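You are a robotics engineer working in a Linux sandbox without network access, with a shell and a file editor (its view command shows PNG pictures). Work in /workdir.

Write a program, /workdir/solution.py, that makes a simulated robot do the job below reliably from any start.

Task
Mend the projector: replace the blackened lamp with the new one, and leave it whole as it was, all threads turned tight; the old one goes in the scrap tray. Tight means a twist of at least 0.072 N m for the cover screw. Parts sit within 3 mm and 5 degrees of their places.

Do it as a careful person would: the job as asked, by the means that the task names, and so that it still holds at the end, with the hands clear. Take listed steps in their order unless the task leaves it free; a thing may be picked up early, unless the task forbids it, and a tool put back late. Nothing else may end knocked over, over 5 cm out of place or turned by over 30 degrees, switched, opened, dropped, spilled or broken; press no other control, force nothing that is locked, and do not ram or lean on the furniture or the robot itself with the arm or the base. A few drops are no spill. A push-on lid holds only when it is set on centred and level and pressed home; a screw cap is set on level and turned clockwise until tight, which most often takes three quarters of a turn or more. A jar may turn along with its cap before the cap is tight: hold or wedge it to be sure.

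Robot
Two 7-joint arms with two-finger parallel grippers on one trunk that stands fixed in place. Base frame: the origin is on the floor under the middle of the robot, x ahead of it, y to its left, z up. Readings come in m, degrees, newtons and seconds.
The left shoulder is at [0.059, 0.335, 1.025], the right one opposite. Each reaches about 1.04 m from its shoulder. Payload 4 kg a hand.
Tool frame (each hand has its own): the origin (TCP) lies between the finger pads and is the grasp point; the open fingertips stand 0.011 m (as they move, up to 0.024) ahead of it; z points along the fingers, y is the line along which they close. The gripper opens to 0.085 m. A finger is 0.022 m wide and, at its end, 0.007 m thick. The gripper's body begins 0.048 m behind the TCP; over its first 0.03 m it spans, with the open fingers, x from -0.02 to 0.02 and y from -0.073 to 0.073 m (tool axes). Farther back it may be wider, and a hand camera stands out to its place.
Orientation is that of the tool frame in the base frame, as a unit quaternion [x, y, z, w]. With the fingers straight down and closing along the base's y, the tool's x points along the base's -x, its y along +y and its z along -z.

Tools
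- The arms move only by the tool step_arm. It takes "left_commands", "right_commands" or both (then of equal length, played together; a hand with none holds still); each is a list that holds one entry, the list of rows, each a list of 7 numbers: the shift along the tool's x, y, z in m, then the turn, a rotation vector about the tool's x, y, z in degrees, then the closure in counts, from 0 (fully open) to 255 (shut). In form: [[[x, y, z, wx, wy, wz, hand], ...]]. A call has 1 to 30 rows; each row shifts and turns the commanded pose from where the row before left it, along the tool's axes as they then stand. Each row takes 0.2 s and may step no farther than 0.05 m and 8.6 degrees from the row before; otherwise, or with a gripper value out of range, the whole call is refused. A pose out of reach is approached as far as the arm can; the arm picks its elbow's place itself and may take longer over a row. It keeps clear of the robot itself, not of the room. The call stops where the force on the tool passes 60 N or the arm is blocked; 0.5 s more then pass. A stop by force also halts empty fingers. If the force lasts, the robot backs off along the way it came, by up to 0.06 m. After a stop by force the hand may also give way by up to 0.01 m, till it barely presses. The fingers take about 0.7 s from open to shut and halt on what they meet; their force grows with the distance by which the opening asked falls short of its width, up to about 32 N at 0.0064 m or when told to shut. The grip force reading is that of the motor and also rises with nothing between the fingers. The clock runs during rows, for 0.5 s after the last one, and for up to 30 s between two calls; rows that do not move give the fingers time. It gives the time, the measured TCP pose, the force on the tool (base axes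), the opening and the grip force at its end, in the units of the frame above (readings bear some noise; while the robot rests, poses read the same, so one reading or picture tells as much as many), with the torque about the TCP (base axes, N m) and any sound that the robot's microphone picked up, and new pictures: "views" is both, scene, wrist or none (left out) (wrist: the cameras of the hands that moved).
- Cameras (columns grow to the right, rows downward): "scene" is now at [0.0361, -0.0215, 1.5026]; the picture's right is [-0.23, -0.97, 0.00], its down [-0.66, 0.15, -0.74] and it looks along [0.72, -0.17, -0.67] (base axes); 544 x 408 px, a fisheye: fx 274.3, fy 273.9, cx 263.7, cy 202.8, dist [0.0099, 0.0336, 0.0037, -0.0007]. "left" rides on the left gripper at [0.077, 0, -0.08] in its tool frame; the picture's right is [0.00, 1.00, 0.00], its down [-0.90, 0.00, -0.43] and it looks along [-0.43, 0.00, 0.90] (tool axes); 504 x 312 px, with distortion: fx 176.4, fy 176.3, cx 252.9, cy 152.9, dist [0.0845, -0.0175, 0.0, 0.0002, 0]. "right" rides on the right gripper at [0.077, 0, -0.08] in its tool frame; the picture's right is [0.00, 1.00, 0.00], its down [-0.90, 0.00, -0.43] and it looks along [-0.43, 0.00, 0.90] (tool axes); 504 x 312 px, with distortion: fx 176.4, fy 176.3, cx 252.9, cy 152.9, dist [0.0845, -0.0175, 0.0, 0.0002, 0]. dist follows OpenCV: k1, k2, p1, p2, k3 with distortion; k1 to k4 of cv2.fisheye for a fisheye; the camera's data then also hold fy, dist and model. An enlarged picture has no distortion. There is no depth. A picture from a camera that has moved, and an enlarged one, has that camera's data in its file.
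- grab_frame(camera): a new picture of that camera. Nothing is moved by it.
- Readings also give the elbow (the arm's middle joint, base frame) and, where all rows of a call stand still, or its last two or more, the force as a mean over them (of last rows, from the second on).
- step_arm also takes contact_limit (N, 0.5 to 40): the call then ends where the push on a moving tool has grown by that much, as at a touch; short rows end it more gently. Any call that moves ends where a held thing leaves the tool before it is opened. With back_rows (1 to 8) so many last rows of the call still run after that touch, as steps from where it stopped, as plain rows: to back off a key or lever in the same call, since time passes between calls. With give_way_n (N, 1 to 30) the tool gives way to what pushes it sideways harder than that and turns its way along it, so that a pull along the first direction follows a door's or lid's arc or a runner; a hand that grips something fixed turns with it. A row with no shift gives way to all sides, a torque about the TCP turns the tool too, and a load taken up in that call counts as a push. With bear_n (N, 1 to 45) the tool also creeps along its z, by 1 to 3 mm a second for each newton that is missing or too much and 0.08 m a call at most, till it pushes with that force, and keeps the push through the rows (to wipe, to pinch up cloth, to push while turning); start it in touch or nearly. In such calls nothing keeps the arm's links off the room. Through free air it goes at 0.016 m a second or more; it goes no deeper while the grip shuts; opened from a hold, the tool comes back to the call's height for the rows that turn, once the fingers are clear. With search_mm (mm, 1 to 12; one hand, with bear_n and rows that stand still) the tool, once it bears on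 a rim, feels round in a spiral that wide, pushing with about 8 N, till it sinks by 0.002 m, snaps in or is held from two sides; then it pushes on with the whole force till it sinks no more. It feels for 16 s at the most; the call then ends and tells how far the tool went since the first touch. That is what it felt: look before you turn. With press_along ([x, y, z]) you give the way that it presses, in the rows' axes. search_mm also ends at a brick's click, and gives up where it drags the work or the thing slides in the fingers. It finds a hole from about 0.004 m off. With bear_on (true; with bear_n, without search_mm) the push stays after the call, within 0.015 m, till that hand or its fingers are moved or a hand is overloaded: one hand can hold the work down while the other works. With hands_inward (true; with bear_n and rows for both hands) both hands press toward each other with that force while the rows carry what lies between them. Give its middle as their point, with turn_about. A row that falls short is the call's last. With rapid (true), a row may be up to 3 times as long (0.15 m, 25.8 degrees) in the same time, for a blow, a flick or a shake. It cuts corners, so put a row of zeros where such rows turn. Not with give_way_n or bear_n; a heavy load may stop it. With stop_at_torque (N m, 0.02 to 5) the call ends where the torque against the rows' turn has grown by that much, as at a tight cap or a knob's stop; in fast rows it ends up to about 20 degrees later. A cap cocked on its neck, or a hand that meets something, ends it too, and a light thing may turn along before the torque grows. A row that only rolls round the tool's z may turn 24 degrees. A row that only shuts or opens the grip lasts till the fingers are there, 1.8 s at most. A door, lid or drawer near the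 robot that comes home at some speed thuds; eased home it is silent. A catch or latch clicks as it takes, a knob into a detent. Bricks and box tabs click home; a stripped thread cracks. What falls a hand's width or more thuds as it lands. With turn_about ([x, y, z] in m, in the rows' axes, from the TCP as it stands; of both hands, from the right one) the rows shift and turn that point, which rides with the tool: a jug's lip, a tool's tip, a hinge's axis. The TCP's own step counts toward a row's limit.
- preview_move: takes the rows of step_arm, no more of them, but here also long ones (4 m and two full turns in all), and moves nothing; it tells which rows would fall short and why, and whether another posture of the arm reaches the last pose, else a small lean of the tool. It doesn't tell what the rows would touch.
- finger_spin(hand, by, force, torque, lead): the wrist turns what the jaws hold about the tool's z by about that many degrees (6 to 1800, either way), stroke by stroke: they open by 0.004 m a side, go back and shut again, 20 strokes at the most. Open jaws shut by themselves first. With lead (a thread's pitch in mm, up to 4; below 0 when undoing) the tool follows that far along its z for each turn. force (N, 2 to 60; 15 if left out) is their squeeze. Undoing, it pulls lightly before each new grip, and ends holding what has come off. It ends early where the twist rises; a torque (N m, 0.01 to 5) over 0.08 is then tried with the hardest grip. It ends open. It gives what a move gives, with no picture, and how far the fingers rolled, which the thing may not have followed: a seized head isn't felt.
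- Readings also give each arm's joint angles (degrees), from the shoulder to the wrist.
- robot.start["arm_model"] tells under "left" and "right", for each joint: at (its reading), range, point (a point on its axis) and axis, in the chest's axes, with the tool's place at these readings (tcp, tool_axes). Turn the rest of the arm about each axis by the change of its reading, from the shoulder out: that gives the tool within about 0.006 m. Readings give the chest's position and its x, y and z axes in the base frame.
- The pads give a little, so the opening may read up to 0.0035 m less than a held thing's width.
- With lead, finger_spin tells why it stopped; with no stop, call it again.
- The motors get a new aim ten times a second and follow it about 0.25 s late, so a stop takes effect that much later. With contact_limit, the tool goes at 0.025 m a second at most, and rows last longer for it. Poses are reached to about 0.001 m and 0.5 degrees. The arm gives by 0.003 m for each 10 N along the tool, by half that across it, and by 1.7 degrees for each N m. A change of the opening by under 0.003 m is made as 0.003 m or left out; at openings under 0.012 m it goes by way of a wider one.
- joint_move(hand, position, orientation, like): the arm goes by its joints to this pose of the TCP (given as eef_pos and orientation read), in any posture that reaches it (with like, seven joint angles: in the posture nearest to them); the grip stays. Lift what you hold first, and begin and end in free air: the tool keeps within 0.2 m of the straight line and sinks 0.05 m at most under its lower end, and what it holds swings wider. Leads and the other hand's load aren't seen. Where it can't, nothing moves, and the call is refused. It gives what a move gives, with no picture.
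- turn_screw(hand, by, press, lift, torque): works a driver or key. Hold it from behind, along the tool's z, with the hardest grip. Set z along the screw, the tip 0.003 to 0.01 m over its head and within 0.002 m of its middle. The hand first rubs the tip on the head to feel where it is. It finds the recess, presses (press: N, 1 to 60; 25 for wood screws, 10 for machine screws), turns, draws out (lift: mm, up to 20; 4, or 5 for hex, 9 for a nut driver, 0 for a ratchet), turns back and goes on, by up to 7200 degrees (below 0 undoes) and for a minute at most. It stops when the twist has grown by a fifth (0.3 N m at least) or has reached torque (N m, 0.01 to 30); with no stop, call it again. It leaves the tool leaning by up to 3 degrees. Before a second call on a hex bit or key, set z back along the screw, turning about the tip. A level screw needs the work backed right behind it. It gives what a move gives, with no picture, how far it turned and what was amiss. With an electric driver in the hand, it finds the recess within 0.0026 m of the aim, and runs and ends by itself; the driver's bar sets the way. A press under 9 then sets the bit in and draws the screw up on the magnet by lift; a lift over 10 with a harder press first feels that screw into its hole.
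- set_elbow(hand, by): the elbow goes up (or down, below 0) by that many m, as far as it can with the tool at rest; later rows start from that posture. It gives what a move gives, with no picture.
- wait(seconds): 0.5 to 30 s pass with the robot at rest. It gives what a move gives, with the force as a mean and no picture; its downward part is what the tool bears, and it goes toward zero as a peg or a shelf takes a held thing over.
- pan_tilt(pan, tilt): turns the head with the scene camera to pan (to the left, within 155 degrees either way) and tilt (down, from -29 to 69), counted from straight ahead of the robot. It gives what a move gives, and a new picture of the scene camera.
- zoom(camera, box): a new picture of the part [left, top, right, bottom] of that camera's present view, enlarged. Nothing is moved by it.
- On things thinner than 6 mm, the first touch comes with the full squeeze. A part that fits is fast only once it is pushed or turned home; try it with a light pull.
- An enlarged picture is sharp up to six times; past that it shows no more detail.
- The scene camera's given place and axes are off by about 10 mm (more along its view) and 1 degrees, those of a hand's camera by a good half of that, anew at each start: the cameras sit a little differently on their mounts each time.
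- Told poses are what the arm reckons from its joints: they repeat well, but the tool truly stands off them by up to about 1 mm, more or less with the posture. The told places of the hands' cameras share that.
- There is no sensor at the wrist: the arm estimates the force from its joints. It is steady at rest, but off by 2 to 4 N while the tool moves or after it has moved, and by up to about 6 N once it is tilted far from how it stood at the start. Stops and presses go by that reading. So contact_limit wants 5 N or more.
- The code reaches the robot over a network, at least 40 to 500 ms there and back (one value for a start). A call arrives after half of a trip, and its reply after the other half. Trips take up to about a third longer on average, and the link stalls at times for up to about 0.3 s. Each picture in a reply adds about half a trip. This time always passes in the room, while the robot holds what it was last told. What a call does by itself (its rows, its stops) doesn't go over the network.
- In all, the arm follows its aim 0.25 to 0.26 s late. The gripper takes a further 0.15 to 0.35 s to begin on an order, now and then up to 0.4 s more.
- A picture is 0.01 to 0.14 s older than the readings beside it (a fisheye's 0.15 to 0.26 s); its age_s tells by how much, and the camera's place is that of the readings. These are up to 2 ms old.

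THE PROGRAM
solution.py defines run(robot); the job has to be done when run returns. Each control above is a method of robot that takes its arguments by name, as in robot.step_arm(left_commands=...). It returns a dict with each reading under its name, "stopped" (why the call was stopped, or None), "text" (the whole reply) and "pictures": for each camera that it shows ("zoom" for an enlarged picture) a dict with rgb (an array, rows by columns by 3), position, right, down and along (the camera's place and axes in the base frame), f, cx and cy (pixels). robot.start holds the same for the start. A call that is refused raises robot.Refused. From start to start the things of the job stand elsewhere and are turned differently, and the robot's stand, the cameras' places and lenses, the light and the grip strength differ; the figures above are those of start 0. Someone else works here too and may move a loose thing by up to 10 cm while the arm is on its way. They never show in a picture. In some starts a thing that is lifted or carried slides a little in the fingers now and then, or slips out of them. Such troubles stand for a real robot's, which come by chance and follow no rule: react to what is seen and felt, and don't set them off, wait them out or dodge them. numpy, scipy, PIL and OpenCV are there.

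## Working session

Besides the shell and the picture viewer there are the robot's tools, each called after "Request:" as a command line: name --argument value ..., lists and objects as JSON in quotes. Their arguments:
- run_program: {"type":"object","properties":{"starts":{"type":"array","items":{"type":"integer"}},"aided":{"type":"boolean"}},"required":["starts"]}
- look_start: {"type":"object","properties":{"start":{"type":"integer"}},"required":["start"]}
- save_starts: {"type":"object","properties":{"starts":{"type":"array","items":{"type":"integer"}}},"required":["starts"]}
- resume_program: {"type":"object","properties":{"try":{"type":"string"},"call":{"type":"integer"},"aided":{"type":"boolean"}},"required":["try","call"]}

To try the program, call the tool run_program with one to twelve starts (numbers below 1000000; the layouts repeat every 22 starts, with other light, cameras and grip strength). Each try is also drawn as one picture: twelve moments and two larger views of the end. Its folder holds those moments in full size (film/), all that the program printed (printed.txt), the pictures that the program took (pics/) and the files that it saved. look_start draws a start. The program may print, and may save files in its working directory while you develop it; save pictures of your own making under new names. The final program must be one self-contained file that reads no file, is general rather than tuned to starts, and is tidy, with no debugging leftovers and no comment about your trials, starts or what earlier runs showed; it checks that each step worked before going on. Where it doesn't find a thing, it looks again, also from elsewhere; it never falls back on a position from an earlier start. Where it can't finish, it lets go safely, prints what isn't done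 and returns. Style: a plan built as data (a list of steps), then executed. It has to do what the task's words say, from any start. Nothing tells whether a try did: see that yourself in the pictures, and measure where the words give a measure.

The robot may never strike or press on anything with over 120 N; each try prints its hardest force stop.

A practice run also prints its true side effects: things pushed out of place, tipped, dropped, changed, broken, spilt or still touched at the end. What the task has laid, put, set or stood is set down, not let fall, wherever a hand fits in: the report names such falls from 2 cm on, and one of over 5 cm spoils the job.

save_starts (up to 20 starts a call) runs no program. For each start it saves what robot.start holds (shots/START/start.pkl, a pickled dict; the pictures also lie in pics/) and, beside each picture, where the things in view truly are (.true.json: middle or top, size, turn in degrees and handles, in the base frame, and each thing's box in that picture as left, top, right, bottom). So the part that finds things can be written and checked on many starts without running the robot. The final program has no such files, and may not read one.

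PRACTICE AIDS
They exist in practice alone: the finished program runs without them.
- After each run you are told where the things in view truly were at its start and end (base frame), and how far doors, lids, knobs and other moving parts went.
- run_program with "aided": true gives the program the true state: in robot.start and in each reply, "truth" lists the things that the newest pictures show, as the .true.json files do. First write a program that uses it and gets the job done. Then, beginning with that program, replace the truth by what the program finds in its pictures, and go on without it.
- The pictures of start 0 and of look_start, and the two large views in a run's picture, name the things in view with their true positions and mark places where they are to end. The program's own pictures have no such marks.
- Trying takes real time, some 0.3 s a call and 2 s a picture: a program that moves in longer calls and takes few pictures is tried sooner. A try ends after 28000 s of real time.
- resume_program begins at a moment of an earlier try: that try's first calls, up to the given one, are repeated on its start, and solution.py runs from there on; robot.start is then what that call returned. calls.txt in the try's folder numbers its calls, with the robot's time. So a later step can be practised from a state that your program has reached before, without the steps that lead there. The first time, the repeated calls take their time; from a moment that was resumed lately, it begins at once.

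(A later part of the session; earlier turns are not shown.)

```bash
cd /workdir; cat src/30_arm.py
```

```text
# --------------------------------------------------------------------------------------------------- the robot

UPPER_ARM, FOREARM, WRIST_TO_TCP, LONGEST_REACH = 0.4207, 0.3144, 0.3095, 0.727
EASY_JOINTS = (-22, 19, -17, 84, 6, 78, 149)
CAMERA_MOUNT = frame((0.077, 0, -0.08)) @ turn(-25.5 * Y) @ turn(90 * Z)
FULL_OPENING, OPENING_PER_COUNT = 0.0853, 0.0003345
PAD_DEPTH, FINGER_HALF = 0.012, 0.011  # from the middle of a pad to its tip, and to its side
HOVER = 0.085  # a grip begins and ends this far over its place
HAND = [block((-20, 20), (-73, 73), (-110, -48)), block((-48, 48), (-48, 48), (-310, -78)),
        block((48, 96), (-16, 16), (-110, -72)), block((48, 72), (-50, 50), (-200, -145))]

Posture = namedtuple("Posture", "reach lean bend twist")


def fingertips_ahead(opening):
    """How far the fingertips stand ahead of the TCP: they swing forward as they close."""
    return np.sqrt(0.05715 ** 2 - (opening / 2 - 0.0062) ** 2) - 0.0331


@lru_cache
def fingers(opening):
    inner, tip = opening / 2 / MM, fingertips_ahead(opening) / MM
    return [shape for side in (-1, 1) for shape in (
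        block((-11, 11), (side * inner, side * (inner + 8)), (tip - 21, tip)),
        block((-11, 11), (side * inner, side * (inner + 14)), (tip - 39, tip - 21)),
        block((-15, 15), (side * inner, side * (inner + 28)), (-48, tip - 39)))]


def roll_between(start, goal):
    swung = turn(swing_between(start[:3, 2], goal[:3, 2])) @ start
    return turn_of(inverse(swung) @ goal)[2]


def line(start, goal, step, full_turns=0):
    """Poses along the straight way to the goal; the hand rolls the shortest way, and so many full turns more."""
    swing, roll = swing_between(start[:3, 2], goal[:3, 2]), roll_between(start, goal) + 360 * full_turns
    way = goal[:3, 3] - start[:3, 3]
    count = 1 + int(max(np.linalg.norm(way) / step, np.hypot(np.linalg.norm(swing), roll) / 8))
    return [shifted(turned_about(start, start[:3, 3], share * swing), share * way) @ turn(share * roll * Z)
            for share in np.arange(1, count + 1) / count]


def arc(start, point, angle, step):
    """Poses along a turn about the vertical through a point."""
    count = 1 + int(abs(angle) / step)
    return [turned_about(start, point, angle * share * Z) for share in np.arange(1, count + 1) / count]


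class Head:
    """The camera that overlooks the table."""

    def __init__(self, robot):
        self.robot, self.lens, self.mount = robot, robot.start["pictures"]["scene"], np.eye(4)

    def face(self, point):
        way = point - self.lens["position"]
        reply = self.robot.pan_tilt(pan=float(bearing(way)), tilt=float(min(angle_between(way, Z) - 90, 69)))
        self.lens = reply["pictures"]["scene"]

    def look(self, point, radius):
        """An enlarged picture of what lies within radius of the point."""
        way = (point - self.lens["position"]) @ told_axes(self.lens)
        pixel = [self.lens["cx"], self.lens["cy"]] + self.lens["f"] * np.radians(angle_between(way, Z)) * unit(way[:2])
        half = np.clip(self.lens["f"] * np.arctan(radius / np.linalg.norm(way)), 45, 200)
        pixel = np.clip(pixel, half, np.array(self.lens["rgb"].shape[1::-1]) - half)
        box = [round(edge) for edge in (*(pixel - half), *(pixel + half))]
        picture = self.robot.zoom(camera="scene", box=box)["pictures"]["zoom"]
        return View(picture, frame(picture["position"], told_axes(picture)), self.mount)

    def overview(self, centre):
        self.face(centre)
        across = unit(np.cross(Z, centre - self.lens["position"]))
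        return [self.look(centre + shift * across, 0.35) for shift in (0, 0.33, -0.33)] + [self.look(centre, 0.9)]

    def calibrate(self, shapes, pose):
        """Find how the camera really sits, from where it sees a thing whose pose is known."""
        middle, slack = apply(pose, middle_of(shapes)), freedom((10, 10, 10), (1, 1, 1))
        self.face(middle)
        view = self.look(middle, 0.2)
        match = slide(view, shapes, pose, 0.06, 2, view.axes[:, 2])
        match = fit([view], shapes, match.pose, slack, (12, 8, 6, 4, 3, 2), view.eye)
        if match.score > 0.5:
            self.mount = inverse(view.hand) @ pose @ inverse(match.pose) @ view.camera


class Chain:
    """An arm's joints.  The robot follows a path with the least turning of them, so their course can be foreseen."""

    def __init__(self, start, name):
        model = start["arm_model"][name]
        self.chest = frame(start["chest position"], np.transpose(start["chest axes"]))
        self.tool = frame(model["tcp"], Rotation.from_matrix(np.transpose(model["tool_axes"])).as_matrix())
        self.at, self.stops, self.points, self.axes = (np.array(model[key]) for key in ("at", "range", "point", "axis"))

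    def forward(self, joints):
        """The tool's pose, and a point and the direction of each joint's axis."""
        pose, points, axes = self.chest, [], []
        for angle, point, axis in zip(joints - self.at, self.points, unit(self.axes)):
            points.append(apply(pose, point))
            axes.append(pose[:3, :3] @ axis)
            pose = pose @ frame(point) @ turn(angle * axis) @ frame(-point)
        return pose @ self.tool, np.array(points), np.array(axes)

    def pose(self, joints):
        return self.forward(joints)[0]

    def course(self, joints, poses, margin):
        """The joints at each of the poses, as far as they keep that margin from their stops and need not leap."""
        found = []
        for goal in poses:
            last = joints
            for _ in range(3):
                pose, points, axes = self.forward(joints)
                levers = np.hstack([np.cross(axes, pose[:3, 3] - points), axes]).T
                error = [*(goal - pose)[:3, 3], *np.radians(turn_of(goal @ inverse(pose)))]
                joints = joints + np.degrees(np.linalg.pinv(levers) @ error)
            room = np.minimum(joints - self.stops[:, 0], self.stops[:, 1] - joints).min()
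            if room < margin or abs(joints - last).max() > 25 or np.linalg.norm(error) > MM:
                break
            found.append(joints)
        return found


class Arm:
    def __init__(self, robot, name, side):
        self.robot, self.name, self.side = robot, name, side
        self.chain = Chain(robot.start, name)
        self.shoulder = np.array([0.059, 0.335 * side, 1.025])
        self.lens, self.mount = robot.start["pictures"][name], CAMERA_MOUNT
        self.closure = 0
        self.held = self.hold = self.grip = None  # the part in the fingers, its hold, and its pose in the tool frame
        self.stuck = False
        self.read(robot.start)

    def read(self, reply):
        axes = Rotation.from_quat(reply[self.name + "_orientation"]).as_matrix()
        self.pose = frame(reply[self.name + "_eef_pos"], axes)
        self.opening = reply[self.name + "_gripper_width"]
        self.lift = reply[self.name + "_contact_force"][2]
        self.joints = np.array(reply[self.name + "_joint angles"])
        self.twist = -self.side * self.joints[6]
        if self.held and self.opening < max(self.hold.width - 0.008, 0.003):
            raise Trouble(f"the {self.give_up().name} slipped out of the fingers")

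    def give_up(self):
        part, self.held = self.held, None
        part.lost_at = apply(self.pose @ self.grip, part.middle)
        return part

    # What it can reach.

    def bearing_to(self, point):
        return bearing(point - self.shoulder)

    def posture(self, pose):
        """With the elbow up: the wrist's distance from the shoulder, the upper arm's lean and the wrist's angles."""
        span = pose[:3, 3] - WRIST_TO_TCP * pose[:3, 2] - self.shoulder
        reach = np.linalg.norm(span)
        along = (FOREARM ** 2 - UPPER_ARM ** 2 + reach ** 2) / (2 * reach)
        up = unit(Z - span * span[2] / reach ** 2)
        forearm = along * span / reach - np.sqrt(max(FOREARM ** 2 - along ** 2, 0)) * up
        hinge = np.cross(forearm, pose[:3, 2]) @ pose[:3, :3]
        return Posture(reach, angle_between(span, Z) - angle_between(span, span - forearm),
                       angle_between(forearm, pose[:3, 2]), np.degrees(np.arctan2(hinge[0], -hinge[1])))

    def strain(self, pose):
        """How near the pose is to the arm's limits: 0 is at ease, and infinity is beyond them."""
        reach, lean, bend, twist = self.posture(pose)
        shares = [(reach - 0.67) / (LONGEST_REACH - 0.67), (0.4 - reach) / 0.1, (22 - lean) / 14, (bend - 100) / 12,
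                  (40 - bend) / 25, (abs(twist) - 110) / 50]
        return np.inf if max(shares) > 1 else float(np.sum(np.maximum(shares, 0) ** 2))

    def is_tangled(self):
        """Whether the arm got stuck, or its shoulder or wrist has bent over to the other side."""
        return self.stuck or min(self.joints[1], self.joints[5]) < 0

    def joint_move(self, pose, like):
        """Go to the pose by the joints, and tell whether the robot found a way."""
        try:
            self.read(self.robot.joint_move(hand=self.name, position=pose[:3, 3].tolist(), like=like.tolist(),
                                            orientation=Rotation.from_matrix(pose[:3, :3]).as_quat().tolist()))
        except self.robot.Refused:
            return False
        return True

    def turn_joints(self, joints):
        """Rise, then turn all joints together to these angles: at one go, or else in short stages."""
        joints, goal = np.array(joints), self.chain.pose(joints)
        if self.pose[2, 3] < goal[2, 3] - 0.02:
            self.play(self.rows(line(self.pose, self.drawn_in(at_least(self.pose, goal[2, 3])), 0.02)))
        if not self.joint_move(goal, joints):
            for stages_left in range(8, 0, -1):
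                like = self.joints + (joints - self.joints) / stages_left
                pose = at_least(self.chain.pose(like), goal[2, 3])
                if not self.joint_move(pose, like):
                    self.play(self.rows(line(self.pose, pose, 0.01)) + self.still())
        self.stuck = abs(self.joints - joints).max() > 25
        if self.stuck:
            raise Trouble(f"the {self.name} arm cannot change its posture")

    def raise_elbow(self):
        """Over many moves the elbow wanders off to the side, and the joints come near their ends."""
        if abs(self.joints[2]) > 40:
            self.read(self.robot.set_elbow(hand=self.name, by=0.3))

    def drawn_in(self, pose):
        """The pose, brought towards the shoulder as far as is needed to reach it."""
        inward = unit((self.shoulder - pose[:3, 3]) * [1, 1, 0])
        for _ in range(100):
            if self.posture(pose).reach < LONGEST_REACH:
                break
            pose = shifted(pose, 3 * MM * inward)
        return pose

    # Moving.

    def rows(self, poses):
        rows, last = [], self.pose
        for pose in poses:
            change = inverse(last) @ pose
            shift, spin = change[:3, 3].round(4), turn_of(change).round(1)
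            rows.append([*shift.tolist(), *spin.tolist(), self.closure])
            last = last @ frame(shift) @ turn(spin)
        return rows

    def still(self):
        return [[0] * 6 + [self.closure]]

    def play(self, rows, **options):
        """Run the rows, and tell whether the arm was stopped on the way."""
        for first in range(0, len(rows), 30):
            reply = self.robot.step_arm(**{self.name + "_commands": [rows[first:first + 30]]}, **options)
            self.read(reply)
            if reply["stopped"]:
                return True
        return False

    def is_at(self, goal, within, degrees):
        return is_near(self.pose, goal, within, degrees)

    def move(self, goal, full_turns=0):
        self.play(self.rows(line(self.pose, goal, 0.035, full_turns)) + self.still())
        if not self.is_at(goal, 0.006, 2):
            self.play(self.rows(line(self.pose, goal, 0.02)) + self.still())
        if not self.is_at(goal, 0.02, 6):
            self.stuck = True
            raise Trouble(f"the {self.name} arm did not get where it should")

    def settle(self, goal):
        """Take out what is left of the error at the end of a move."""
        for _ in range(4):
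            if self.is_at(goal, 0.4 * MM, 0.3):
                return
            self.play(self.rows(line(self.pose, goal, 0.01)) + self.still(), contact_limit=12)

    def roll_to(self, pose, way):
        """Roll the hand that way about its own axis, till it is turned like the pose."""
        angle = way * ((way * roll_between(self.pose, pose) + 10) % 360 - 10)
        count = 1 + int(abs(angle) / 23)
        self.play([[0, 0, 0, 0, 0, round(angle / count, 2), self.closure]] * count)

    def feel_to(self, goal, step=0.005, limit=10):
        """Go slowly towards the goal, and tell whether something was touched."""
        return self.play(self.rows(line(self.pose, goal, step)), contact_limit=limit)

    def touch_down(self, depth, limit=6):
        return self.feel_to(shifted(self.pose, -depth * Z), MM, limit)

    def pressing(self, force):
        """The options for a call that presses down with so much more than the force that is read now."""
        return {"bear_n": float(max(self.lift + force, 1)), "press_along": (-Z @ self.pose[:3, :3]).tolist()}

    def travel(self, goal, height):
        """Go up to the height, across and down, turning the wrist the way round that its stops allow."""
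        def above(pose):
            return self.drawn_in(at_least(pose, height))

        def full_turns():
            return round((self.twist - self.posture(above(goal)).twist - roll_between(self.pose, goal)) / 360)

        if full_turns() or not self.is_at(goal, 0.03, 20):
            if self.pose[2, 3] < height - 0.01:
                self.move(above(self.pose))
            self.move(above(goal), full_turns())
        if not self.is_at(goal, 0.003, 1):
            self.move(goal)

    def open_to(self, opening):
        closure = int(np.clip((FULL_OPENING - opening) / OPENING_PER_COUNT, 0, 255))
        if closure != self.closure:
            self.closure = closure
            self.play(self.still())

    def release(self, hold):
        """Open the fingers a little, and draw them off upwards before they spread."""
        start = self.pose
        self.open_to(hold.width + 0.016)
        self.feel_to(shifted(start, 0.04 * Z))
        self.move(self.drawn_in(shifted(start, HOVER * Z)))
        self.open_to(FULL_OPENING)

    # Seeing.

    def picture(self, left=0, top=0, width=504):
        box = [round(left), round(top), round(left + width), min(round(top + width * 312 / 504), 312)]
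        picture = self.robot.zoom(camera=self.name, box=box)["pictures"]["zoom"]
        view = View(picture, frame(self.pose[:3, 3], told_axes(picture) @ CAMERA_MOUNT[:3, :3].T), self.mount)
        view.in_the_way = [(fingers(round(self.opening, 3)), view.hand)]
        return view

    def overview(self):
        return [self.picture(left, top, 300) for top, left in product((0, 126), (0, 204))] + [self.picture()]

    def look(self, point, radius):
        """An enlarged picture of what lies within radius of the point."""
        x, y, depth = apply(inverse(self.pose @ self.mount), point)
        depth = max(depth, 0.02)
        offset, (k1, k2) = complex(x, y) / depth, self.lens["dist"][:2]
        square = min(abs(offset), 1.5) ** 2
        offset *= 1 + k1 * square + k2 * square ** 2
        pixel = complex(self.lens["cx"], self.lens["cy"]) + self.lens["f"] * offset
        height = np.clip(2.2 * self.lens["f"] * radius / depth, 52, 312)
        width = height * 504 / 312
        return self.picture(np.clip(pixel.real - width / 2, 0, 504 - width),
                            np.clip(pixel.imag - height / 2, 0, 312 - height), width)

    def calibrate(self):
        """Find how the camera really sits on the hand, from where it sees the open fingers.  Tells if that worked."""
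        self.open_to(FULL_OPENING)
        whole, *close = self.picture(), self.picture(20, 150, 252), self.picture(232, 150, 252)
        for view in [whole, *close]:
            view.in_the_way = []
        hand, along, slack = whole.hand, whole.axes[:, 2], freedom((4, 4, 4), (0.5, 0.5, 0.5))
        match = best(slide(whole, FINGER_RIMS, shifted(hand, depth * along), 0.014, 2, along)
                     for depth in np.linspace(-0.016, 0.016, 9))
        match = fit([whole], FINGER_RIMS, match.pose, slack, (8, 5, 3), whole.eye)
        match = fit(close, FINGER_RIMS + FINGER_SEAMS, match.pose, slack, pivot=whole.eye)
        if match.score > 0.7:
            self.mount = inverse(match.pose) @ whole.camera
        return match.score > 0.7

    def check_grip(self):
        """Measure how the part sits in the fingers: it may have slid down, or swung unless it hangs straight."""
        part = self.held
        view = self.look(apply(self.pose @ self.grip, part.middle), part.radius + 0.01)
        pose, hinge = view.hand @ self.grip, view.hand[:3, 1]
        pads = apply(view.hand, (fingertips_ahead(self.opening) - PAD_DEPTH) * Z)
        may_swing = not part.is_round(part.origin)
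        slack = freedom((2, 1, 2), (0.3, 3 * may_swing, 2), view.hand[:3, :3])
        guesses = [shifted(turned_about(pose, pads, swing * hinge), MM * (across * np.cross(hinge, Z) - drop * Z))
                   for swing in (range(-32, 33, 4) if may_swing else [0])
                   for across, drop in product((-3, 0, 3), range(-12, 28, 3))]
        rough = sorted(guesses, key=lambda guess: -score(view, part.shapes, guess))
        matches = [fit([view], part.shapes, guess, slack, (10, 6, 4, 3, 2, 1.5)) for guess in [pose] + rough[:4]]
        match = max(matches, key=lambda m: m.score - 8 * distance(apply(m.pose @ inverse(pose), pads), pads))
        if match.score > 0.5:
            self.grip = inverse(view.hand) @ match.pose

    def height_over(self, place):
        return apply(self.pose @ self.grip - place, self.held.middle)[2]

    def holds_over(self, place, height):
        """Whether the held part is more than that over the place, and has not just slid down in the fingers."""
        if self.height_over(place) > height:
            self.check_grip()
        return self.height_over(place) > height
```

```bash
cd /workdir; cat src/40_bench.py
```

```text
# ---------------------------------------------------------------------------------------------------- the bench

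FAIR_MATCH, CLEAR_MATCH, SURE_MATCH = 0.45, 0.6, 0.75
ROOMY = 0.02
WORK_AREA = 0.48  # round the projector; farther out there may be a wall
ROBOT_AREA = 0.4  # round the trunk
SCATTER = [0 * X, 0.15 * Y, -0.15 * Y, -0.15 * X, 0.15 * X, 0.3 * Y, -0.3 * Y]  # from where a screw was dropped
# Where the left hand overlooks the table, mirrored for the right one: heading, tilt, roll, x, y and height.
LOOKOUTS = [(10, 17, 0, 0.53, 0.2, 0.32), (-25, 25, 180, 0.585, 0.09, 0.35), (5, 25, 180, 0.637, 0.385, 0.35)]

Option = namedtuple("Option", "cost arm pose hold", defaults=[None] * 3)


class HeldFast(Trouble):
    """A part does not come away under a light pull."""


def cheapest(options, trouble):
    option = min(options, key=lambda option: option.cost, default=Option(np.inf))
    if option.cost == np.inf:
        raise Trouble(trouble)
    return option


def clearance(boxes, obstacles):
    """The least gap between two sets of boxes, up to ROOMY."""
    low, high = boxes.min(axis=1)[:, None], boxes.max(axis=1)[:, None]
    apart = np.maximum(low - obstacles.max(axis=1), obstacles.min(axis=1) - high).max(axis=2)
    return min([ROOMY] + [gap_between(boxes[i], obstacles[k]) for i, k in np.argwhere(apart < ROOMY)])


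class Bench:
    """Keeps track of where the things are, looks for them and carries them about."""

    def __init__(self, robot):
        self.head, self.arms = Head(robot), [Arm(robot, "left", 1), Arm(robot, "right", -1)]
        self.at_work = None
        self.table = 0.75  # a usual height, till the projector has been seen
        self.bad_spots = []  # where a part was to be set down, but no table was felt
        lamp_stances = [resting(0.004, [0]), resting(0.014, range(0, 360, 20), 90)]
        self.projector = Part("projector", PROJECTOR, [resting(DECK_HEIGHT, ALL_ROUND)])
        self.leaflet = Part("leaflet", LEAFLET, [resting(0.137, ALL_ROUND, -60)])
        self.tray = Part("scrap tray", TRAY, [resting(0, HALF_ROUND)])
        self.driver = Part("screwdriver", DRIVER, [resting(0.0155, ALL_ROUND, 83.5)], BY_HANDLE, BY_HANDLE_ANYHOW)
        self.new_lamp = Part("new lamp", [*LAMP_ENDS, lathe(BULB, LIGHT)], lamp_stances, BY_BULB, BY_BASE)
        self.old_lamp = Part("blackened lamp", [*LAMP_ENDS, lathe(BULB, DARK)], lamp_stances, BY_BULB, BY_BASE)
        self.shield = Part("heat shield", SHIELD, [resting(0.004, [0]), resting(0.022, range(0, 360, 20), 90)],
                           BY_SLEEVE)
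        self.cover = Part("cover", COVER, [resting(0.009, HALF_ROUND)], BY_SIDES)
        self.pegs = Part("pair of pegs", PEGS, [resting(0.02, ALL_ROUND)])
        self.fitted = [self.old_lamp, self.shield, self.cover]
        self.parts = [self.projector, self.leaflet, self.tray, self.driver, self.new_lamp, self.pegs, *self.fitted]
        self.screws = [Screw(Socket(self.projector, MM * np.array([*post, 0]) + COVER_TOP * Z, THREAD_LENGTH),
                             Socket(self.pegs, MM * np.array([*spot, 0]), 0)) for post, spot in zip(POSTS, PEG_SPOTS)]

    # Going about.

    def rest(self, arm):
        if arm.is_tangled():
            arm.turn_joints(EASY_JOINTS)
        arm.travel(arm.chain.pose(EASY_JOINTS), self.table + 0.25)

    def make_way(self):
        if self.at_work:
            self.rest(self.at_work)
        self.at_work = None

    def go(self, arm, pose):
        """One arm works at a time: the other one first goes out of its way."""
        if self.at_work is not arm or arm.is_tangled():
            self.make_way()
        self.at_work = arm
        arm.travel(pose, self.table + 0.25)
        arm.raise_elbow()

    def recover(self):
        """After a mishap: open an empty hand and lift it straight up, clear of everything."""
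        for arm in self.arms:
            if not arm.held:
                arm.open_to(min(arm.opening + 0.012, FULL_OPENING))
            if arm.pose[2, 3] < self.table + 0.24:
                arm.feel_to(shifted(arm.pose, 0.03 * Z), limit=20)
                arm.move(arm.drawn_in(shifted(arm.pose, (self.table + 0.25 - arm.pose[2, 3]) * Z)))
            if not arm.held:
                arm.open_to(FULL_OPENING)

    def holder(self, part):
        return next((arm for arm in self.arms if arm.held is part), None)

    def usable_arms(self):
        return [arm for arm in self.arms if arm.held] or self.arms

    def known(self, *but):
        return [part for part in self.parts if part.pose is not None and part not in but]

    def obstacles(self, *but):
        """Boxes round the things.  A hand comes from above, so the room under an overhang is no use to it."""
        boxes = np.reshape([box for part in self.known(*but) for box in part.boxes(part.pose)], (-1, 8, 3))
        boxes[np.ptp(boxes[:, ::2, 2], axis=1) < 0.1 * MM, ::2, 2] = self.table - 0.01
        return boxes

    def middle_of_work(self):
        return np.array([0.68, 0, self.table] if self.projector.pose is None
                        else [*self.projector.centre[:2], self.table])

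    def effort(self, arm, pose, opening, obstacles, least_gap=0.003, rise=HOVER):
        """What it costs to bring the hand down to the pose: infinity where that is out of reach or too tight."""
        strain = arm.strain(pose) + arm.strain(shifted(pose, rise * Z))
        if strain == np.inf:
            return np.inf
        boxes = apply(pose, [shape.box for shape in HAND + fingers(opening)])
        astray = (abs(boxes[..., 1]) > 0.5) & (level_distance(boxes, self.middle_of_work()) > WORK_AREA + 0.14)
        if boxes[..., 2].min() < self.table or astray.any() or (arm.side * boxes[..., 1]).min() < -0.26:
            return np.inf
        gap = min(clearance(boxes, obstacles), boxes[:len(HAND), :, 2].min() - self.table - 0.008)
        return strain + 3 * (1 - gap / ROOMY) if gap > least_gap else np.inf

    def grip_effort(self, arm, pose, hold, obstacles):
        return self.effort(arm, shifted(pose, hold.touch * Z), hold.opening, obstacles, hold.least_gap)

    # Finding things.

    def note(self, part, pose):
        if part is self.cover and pose[:3, 0] @ self.projector.pose[:3, 0] < 0:
            pose = pose @ turn(180 * Z)  # it looks the same from both ends
        part.pose = pose
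        if part is self.projector:
            self.table = pose[2, 3] - DECK_HEIGHT
            for inner in self.fitted:
                inner.pose = pose
        for screw in self.screws:
            if screw.socket and screw.socket.thing is part:
                screw.pose = pose @ screw.socket.places[0]

    def note_table(self, height):
        """Take the table's height from a touch, which is surer than a match."""
        for thing in (self.pegs, self.projector):
            thing.give = 0
            self.note(thing, shifted(thing.pose, (height + (thing.stances[0].pose - thing.pose)[2, 3]) * Z))

    def marks(self, part, close):
        """The shapes by which the part is known, from close by or from afar."""
        if part is self.pegs:
            holes = [hole for screw, hole in zip(self.screws, PEG_HOLES) if screw.socket is not screw.peg]
            return PEG_TOPS + holes + (BOARD_CORNER if close else PEGS + BOARD)
        if part is not self.projector:
            return part.shapes
        return (DECK if close else PROJECTOR) + (COVER if self.cover in self.fitted else [])

    def what_hides(self, part):
        but = [part, self.tray, *([self.cover] if part is self.projector and self.cover in self.fitted else [])]
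        return [(other.shapes, other.pose) for other in self.known(*but)]

    def with_what_hides(self, view, part):
        """Tell the view what is in its way; a screw is only believed if all of it shows, and it is not the other."""
        if part in self.screws:
            for other in self.screws:
                if other.socket:
                    view.overlook(apply(other.pose, BY_HEAD.height * Z), 0.007)
        else:
            view.in_the_way += self.what_hides(part)
            view.in_the_way += [(arm.held.shapes, arm.pose @ arm.grip) for arm in self.arms if arm.held]
        return view

    def viewpoint(self, part, pose, point, away, slants):
        """The easiest hand pose for a clear look at a point of the part, from that far and at one of the slants."""
        obstacles, hiding, options = self.obstacles(), self.what_hides(part), []
        for arm, heading, slant in product(self.usable_arms(), ALL_ROUND, slants):
            eye, hand = point - away * pointing(heading, slant)[:3, 2], pointing(heading, slant + 10, 180)
            hand = shifted(hand, eye - apply(hand, arm.mount[:3, 3]))
            cost = self.effort(arm, hand, FULL_OPENING, obstacles, 0.01, 0) + slants.index(slant)
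            if cost < np.inf:
                cost += 2 * distance(arm.pose[:3, 3], eye) + abs(arm.posture(hand).twist - arm.twist) / 180
                options.append(Option(cost + 6 * (1 - part.share_in_sight(pose, eye, hiding)), arm, hand))
        return cheapest(options, f"no hand can look at the {part.name}")

    def floor_under(self, point):
        """The point, lowered onto the top of whatever is under it."""
        things = [(part.shapes, part.pose) for part in self.known(self.leaflet, self.tray)] + [(BOARD, self.pegs.pose)]
        tops = [pose[2, 3] + shape.box[-1, 2] for shapes, pose in things if is_upright(pose) for shape in shapes
                if all(abs(apply(inverse(pose), point) - shape.box.mean(axis=0))[:2] < np.ptp(shape.box, 0)[:2] / 2)]
        return np.array([*point[:2], max([self.table] + tops)])

    def guesses_near(self, part, pose):
        """The ways in which the part may rest, if it is about where that pose has it."""
        middle = apply(pose, part.middle)
        if part in self.screws:
            spot = self.floor_under(middle)
            at_hole = any(level_distance(socket.mouth[:3, 3], spot) < 0.008 for socket in (part.hole, part.peg))
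            return part.poses_at(spot) + part.places([spot], part.LEANING_IN_A_HOLE, ALL_ROUND if at_hole else ())
        guesses = [turned_about(pose, middle, angle * Z) for angle in ([0] if part.is_round(pose) else [0, -7, 7])]
        return guesses + ([] if is_upright(part.stances[-1].pose) else part.poses_at([*middle[:2], self.table]))

    def examine(self, arm, part, guess, doubt=0.02):
        """Match the part in an enlarged picture of where it is thought to be."""
        middle, radius = apply(guess, part.middle), part.radius
        if part is self.projector:
            middle, radius = apply(guess, 0.04 * Z), 0.06
        view = self.with_what_hides(arm.look(middle, radius + 0.6 * doubt), part)
        return locate(view, self.marks(part, True), self.guesses_near(part, guess), doubt, part.slack)

    def verify(self, part, guesses):
        """Take a hand's camera close to each of the guesses, till one of them proves to be the part."""
        found = []
        for guess in guesses:
            if best(found).score > SURE_MATCH:
                break
            try:
                _, arm, pose, _ = self.viewpoint(part, guess, apply(guess, part.middle), *part.outlook)
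            except Trouble:
                continue
            self.go(arm, pose)
            found.append(self.examine(arm, part, self.examine(arm, part, guess, min(0.045, 2 * part.radius)).pose))
        if best(found).score > CLEAR_MATCH:
            self.note(part, best(found).pose)
        return best(found).score > CLEAR_MATCH

    def lookouts(self, arm):
        return [shifted(pointing(heading * arm.side, tilt, roll), (x, y * arm.side, self.table + height))
                for heading, tilt, roll, x, y, height in LOOKOUTS]

    def overviews(self):
        """Sets of pictures of the table: first from the head, then from the hands, the nearest lookout first."""
        self.make_way()
        yield self.head.overview(self.middle_of_work())
        stops = [(arm, pose) for arm in self.usable_arms() for pose in self.lookouts(arm)]
        for arm, pose in sorted(stops, key=lambda stop: distance(stop[1][:3, 3], self.middle_of_work())):
            self.go(arm, pose)
            yield arm.overview()

    def sight(self, part, views):
        radius = WORK_AREA + (0.3 if self.projector.pose is None else 0)
        views = [self.with_what_hides(view, part) for view in views]
        found = sightings(views, part, self.marks(part, False), self.middle_of_work(), radius)
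        return [match for match in found if level_distance(match.pose[:3, 3], 0) > ROBOT_AREA]

    def floor_along(self, view, pixel):
        """Where the line of sight through the pixel comes down, or None if that is hidden or far off."""
        ray = view.ray(pixel)
        for height in self.table + np.arange(0.15, 0, -0.004) if ray[2] < -0.4 else ():
            point = view.eye + ray * (height - view.eye[2]) / ray[2]
            floor = self.floor_under(point)
            if height < floor[2] + 0.006:
                return floor if in_sight(view.eye, floor[None], view.in_the_way)[0] else None
        return None

    def specks_near(self, screw):
        """From afar a screw is a mere speck.  Gives lists of its likely poses, looking ever farther round."""
        tried = [other.centre for other in self.screws if other.socket]
        for shift in SCATTER:
            spot, found = self.floor_under(screw.lost_at + shift), []
            try:
                _, arm, pose, _ = self.viewpoint(screw, frame(spot), spot, 0.24, (15, 0, 30))
            except Trouble:
                continue
            self.go(arm, pose)
            for view in arm.overview()[:-1]:
                for merit, pixel in specks(view, round(BY_HEAD.width * view.scale(spot))):
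                    point = self.floor_along(view, pixel)
                    if merit and point is not None:
                        found.append((merit - 0.5 * level_distance(point, spot), point))
            fresh = len(tried)
            for _, point in sorted(found, key=lambda pair: -pair[0]):
                if len(tried) < fresh + 8 and all(level_distance(point, other) > 0.01 for other in tried):
                    tried.append(point)
            yield screw.places(tried[fresh:], screw.ON_ITS_SIDE, [0])

    def search(self, part):
        rounds = self.specks_near(part) if part in self.screws else (
            [match.pose for match in self.sight(part, views)[:3] if match.score > FAIR_MATCH]
            for views in self.overviews())
        if not any(self.verify(part, guesses) for guesses in rounds):
            raise Trouble(f"found no {part.name}")

    def find(self, part):
        """A part that has got lost may have dropped back to where it came from, into its seat, or on the table."""
        if part.pose is None and not self.holder(part):
            likely = []
            if part.lost_at is not None:
                likely = [pose for pose in (part.origin, self.projector.pose)
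                          if level_distance(apply(pose, part.middle), part.lost_at) < 0.03]
                likely += part.places([[*part.lost_at[:2], self.table]], part.stances[0], [yaw_of(part.origin)])
            if not self.verify(part, likely):
                self.search(part)

    def confirm(self, arm, part):
        """Make sure of where the part is: someone may have moved it."""
        match = self.examine(arm, part, part.pose)
        if match.score > CLEAR_MATCH:
            self.note(part, match.pose)
        elif not self.verify(part, [part.pose]):
            self.search(part)

    def approach(self, thing, plan, lookout):
        """Go and look at the thing from the lookout for the planned option; plan anew if it is elsewhere."""
        for _ in range(4):
            option, expected = plan(), thing.pose
            self.go(option.arm, lookout(option))
            self.confirm(option.arm, thing)
            if is_near(expected, thing.pose, 0.012, 10):
                self.go(option.arm, lookout(option))
                return option._replace(pose=thing.pose @ inverse(expected) @ option.pose)
        raise Trouble(f"the {thing.name} is not where it was seen")

    def free_places(self, part, stance, yaws):
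        """Poses of the part near the projector where the table or the board is bare all under it, best first."""
        def has_room(place):
            cells = (np.vstack(part.boxes(place)) + apply(place, part.middle) - 2 * spots[0, 0]) / (2 * cell)
            return pick_up_pixels(room, cells[:, 0] + 1j * cells[:, 1]).min() > part.radius / 2

        cell, centre, found = 0.005, self.middle_of_work(), []
        spots = spots_round(centre, WORK_AREA + 0.07, cell)
        self.make_way()
        self.head.face(centre)
        view = self.head.look(centre, WORK_AREA + 0.1)
        away = {thing: level_distance(spots, thing.centre) - thing.radius for thing in self.known(self.leaflet)}
        room = cell * np.max([bare_room(view, spots, (away[thing] > 0) & (away[thing] < 0.05))
                              for thing in (self.projector, self.tray, self.driver) if thing in away], axis=0)
        apart = np.min([gaps for thing, gaps in away.items() if thing is not part]
                       + [level_distance(spots, bad) - 0.03 for bad in self.bad_spots], axis=0)
        out = level_distance(spots, centre)
        merit = np.minimum(room, 0.08) + 0.5 * np.minimum(apart, 0.14) - 0.1 * out
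        for arm in self.usable_arms():
            left = (out < WORK_AREA) & (np.minimum(room, apart) > 0.04)
            left &= abs(level_distance(spots, arm.shoulder) - 0.56) < 0.14
            for _ in range(8):
                if left.any():
                    found.append((merit[left].max(), spots[left][merit[left].argmax()]))
                    left &= level_distance(spots, found[-1][1]) > 0.04
        found.sort(key=lambda pair: -pair[0])
        return list(filter(has_room, part.places([spot for _, spot in found], stance, yaws)))

    # Carrying things.  A place is a pose of the part, relative to an anchor, or in the base frame without one.

    def choose_place(self, arm, part, hold, grip, anchor, places):
        base = np.eye(4) if anchor is None else anchor.pose
        obstacles = self.obstacles(part, self.tray, *(self.fitted if anchor is self.projector else []))
        options = [Option(self.grip_effort(arm, base @ place @ inverse(grip), hold, obstacles) + rank / len(places),
                          arm, base @ place) for rank, place in enumerate(places)]
        return min(options, key=lambda option: option.cost, default=Option(np.inf))

    def choose_grasp(self, part, pose, anchor, places):
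        """The easiest way to take the part from the pose to one of the places.  Other holds are a last resort."""
        obstacles = self.obstacles(part)
        options = [Option(10 * rank + cost + self.grip_effort(arm, hand, hold, obstacles), arm, hand, hold)
                   for rank, hold in enumerate(part.holds[:1] if is_upright(pose) else part.holds)
                   for cost, hand in part.grasps(pose, hold) for arm in self.arms]
        chosen, tried = Option(np.inf), 0
        for cost, arm, hand, hold in sorted(options, key=lambda option: option.cost):
            if cost >= chosen.cost or tried > 20:
                break
            cost += self.choose_place(arm, part, hold, inverse(hand) @ pose, anchor, places).cost
            tried += cost < np.inf
            if cost < chosen.cost:
                chosen = Option(cost, arm, hand, hold)
        return chosen

    def can_carry(self, part, anchor, places):
        arm = self.holder(part)
        if arm:
            return self.choose_place(arm, part, arm.hold, arm.grip, anchor, places).cost < np.inf
        return self.choose_grasp(part, part.pose, anchor, places).cost < np.inf

    def seize(self, part, anchor, places):
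        """Close the fingers on the part, with a grip that suits one of the places.  Returns the arm and the hold."""
        def plan():
            return cheapest([self.choose_grasp(part, part.pose, anchor, places or [part.pose])],
                            f"no hand can take the {part.name} to its place")

        self.find(part)
        _, arm, grasp, hold = self.approach(self.projector if part in self.fitted else part, plan,
                                            lambda option: shifted(option.pose, HOVER * Z))
        arm.open_to(hold.opening)
        arm.move(shifted(grasp, 0.05 * Z))
        if arm.feel_to(shifted(grasp, 0.004 * Z)) and not arm.is_at(grasp, 0.008, 2):
            raise Trouble(f"something is in the way of the fingers at the {part.name}")
        for higher in (0, 0.002, 0.004):  # the fingers may close on the holder that the part lies in
            arm.open_to(hold.opening)
            arm.settle(shifted(grasp, higher * Z))
            arm.open_to(0)
            if arm.opening < hold.width + 0.004:
                break
        if not -0.005 < arm.opening - hold.width < 0.004:
            raise Trouble(f"the fingers did not get the {part.name}")
        return arm, hold

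    def take(self, part, anchor, places):
        """Pick the part up, unless it is in a hand already, and return the arm."""
        if self.holder(part):
            return self.holder(part)
        arm, hold = self.seize(part, anchor, places)
        grasp, fitted = arm.pose, self.fitted
        arm.held, arm.hold, arm.grip, part.origin, part.pose = part, hold, inverse(grasp) @ part.pose, part.pose, None
        self.fitted = [inner for inner in fitted if inner is not part]
        if arm.feel_to(shifted(grasp, 0.025 * Z), 0.003, 14 if part is self.cover else 30):
            arm.held, part.pose, self.fitted = None, part.origin, fitted
            arm.feel_to(grasp)
            raise HeldFast(f"the {part.name} is still held fast")
        arm.move(shifted(grasp, HOVER * Z))
        return arm

    def put(self, arm, anchor, places):
        """Set the held part down on the best of the places, let go and look whether it is there."""
        part = arm.held

        def plan():
            return cheapest([self.choose_place(arm, part, arm.hold, arm.grip, anchor, places)],
                            f"no place for the {part.name}")

        def hand_at(place, lift):
            return shifted(place @ inverse(arm.grip), lift * Z)

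        def beside(option):
            hand = hand_at(option.pose, HOVER + part.radius - 0.02)
            return arm.drawn_in(shifted(hand, -1.2 * part.radius * unit(hand[:3, 0] * [1, 1, 0])))

        arm.check_grip()
        if anchor is None:
            place = plan().pose
            self.go(arm, hand_at(place, HOVER))
        else:
            place = self.approach(anchor, plan, beside).pose
        arm.move(hand_at(place, HOVER))
        arm.check_grip()
        arm.move(hand_at(place, HOVER))
        touched = arm.feel_to(hand_at(place, 0.022))
        if not touched:
            arm.settle(hand_at(place, 0.018))
        pressing = arm.pressing(10)
        touched = touched or arm.touch_down(0.033)
        if anchor is self.projector:
            self.push_home(arm, place, pressing)
        elif not touched or arm.holds_over(place, 0.012):
            self.bad_spots.append(place[:3, 3])
            raise Trouble(f"the {part.name} does not rest on the table")
        self.let_go(arm)
        if anchor is self.projector:
            self.check_seat(arm, part)
        else:
            self.confirm(arm, part)

    def let_go(self, arm):
        part = arm.give_up()
        part.pose = arm.pose @ arm.grip
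        if is_upright(part.pose):
            part.pose = turned_about(part.pose, part.pose[:3, 3], swing_between(part.pose[:3, 2], Z))
        arm.release(arm.hold)

    def push_home(self, arm, seat, pressing):
        """Press the held part down; if it then stands on the rim, feel it into its seat."""
        arm.play(arm.still() * 4, **pressing)
        if arm.holds_over(seat, 0.003) and arm.height_over(seat) < 0.018:
            arm.play(arm.still() * 3, search_mm=4, **pressing)
        if arm.holds_over(seat, 0.003):
            raise Trouble(f"the {arm.held.name} does not go into its seat")

    def check_seat(self, arm, part):
        """Look whether the part stands in its seat, and not higher up."""
        others = self.fitted
        self.fitted = others + [part]
        self.confirm(arm, self.projector)
        view = self.with_what_hides(arm.look(part.centre, part.radius + 0.012), part)
        match = best(fit([view], part.shapes, shifted(part.pose, lift * Z), freedom((0.5, 0.5, 1), (0, 0, 0)))
                     for lift in (0, 0.006, 0.013))
        if match.score < FAIR_MATCH or match.pose[2, 3] - part.pose[2, 3] > 0.004:
            self.fitted, part.pose = others, None if match.score < FAIR_MATCH else match.pose
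            raise Trouble(f"the {part.name} is not in its seat")

    def carry(self, part, anchor, places):
        self.put(self.take(part, anchor, places), anchor, places)
```

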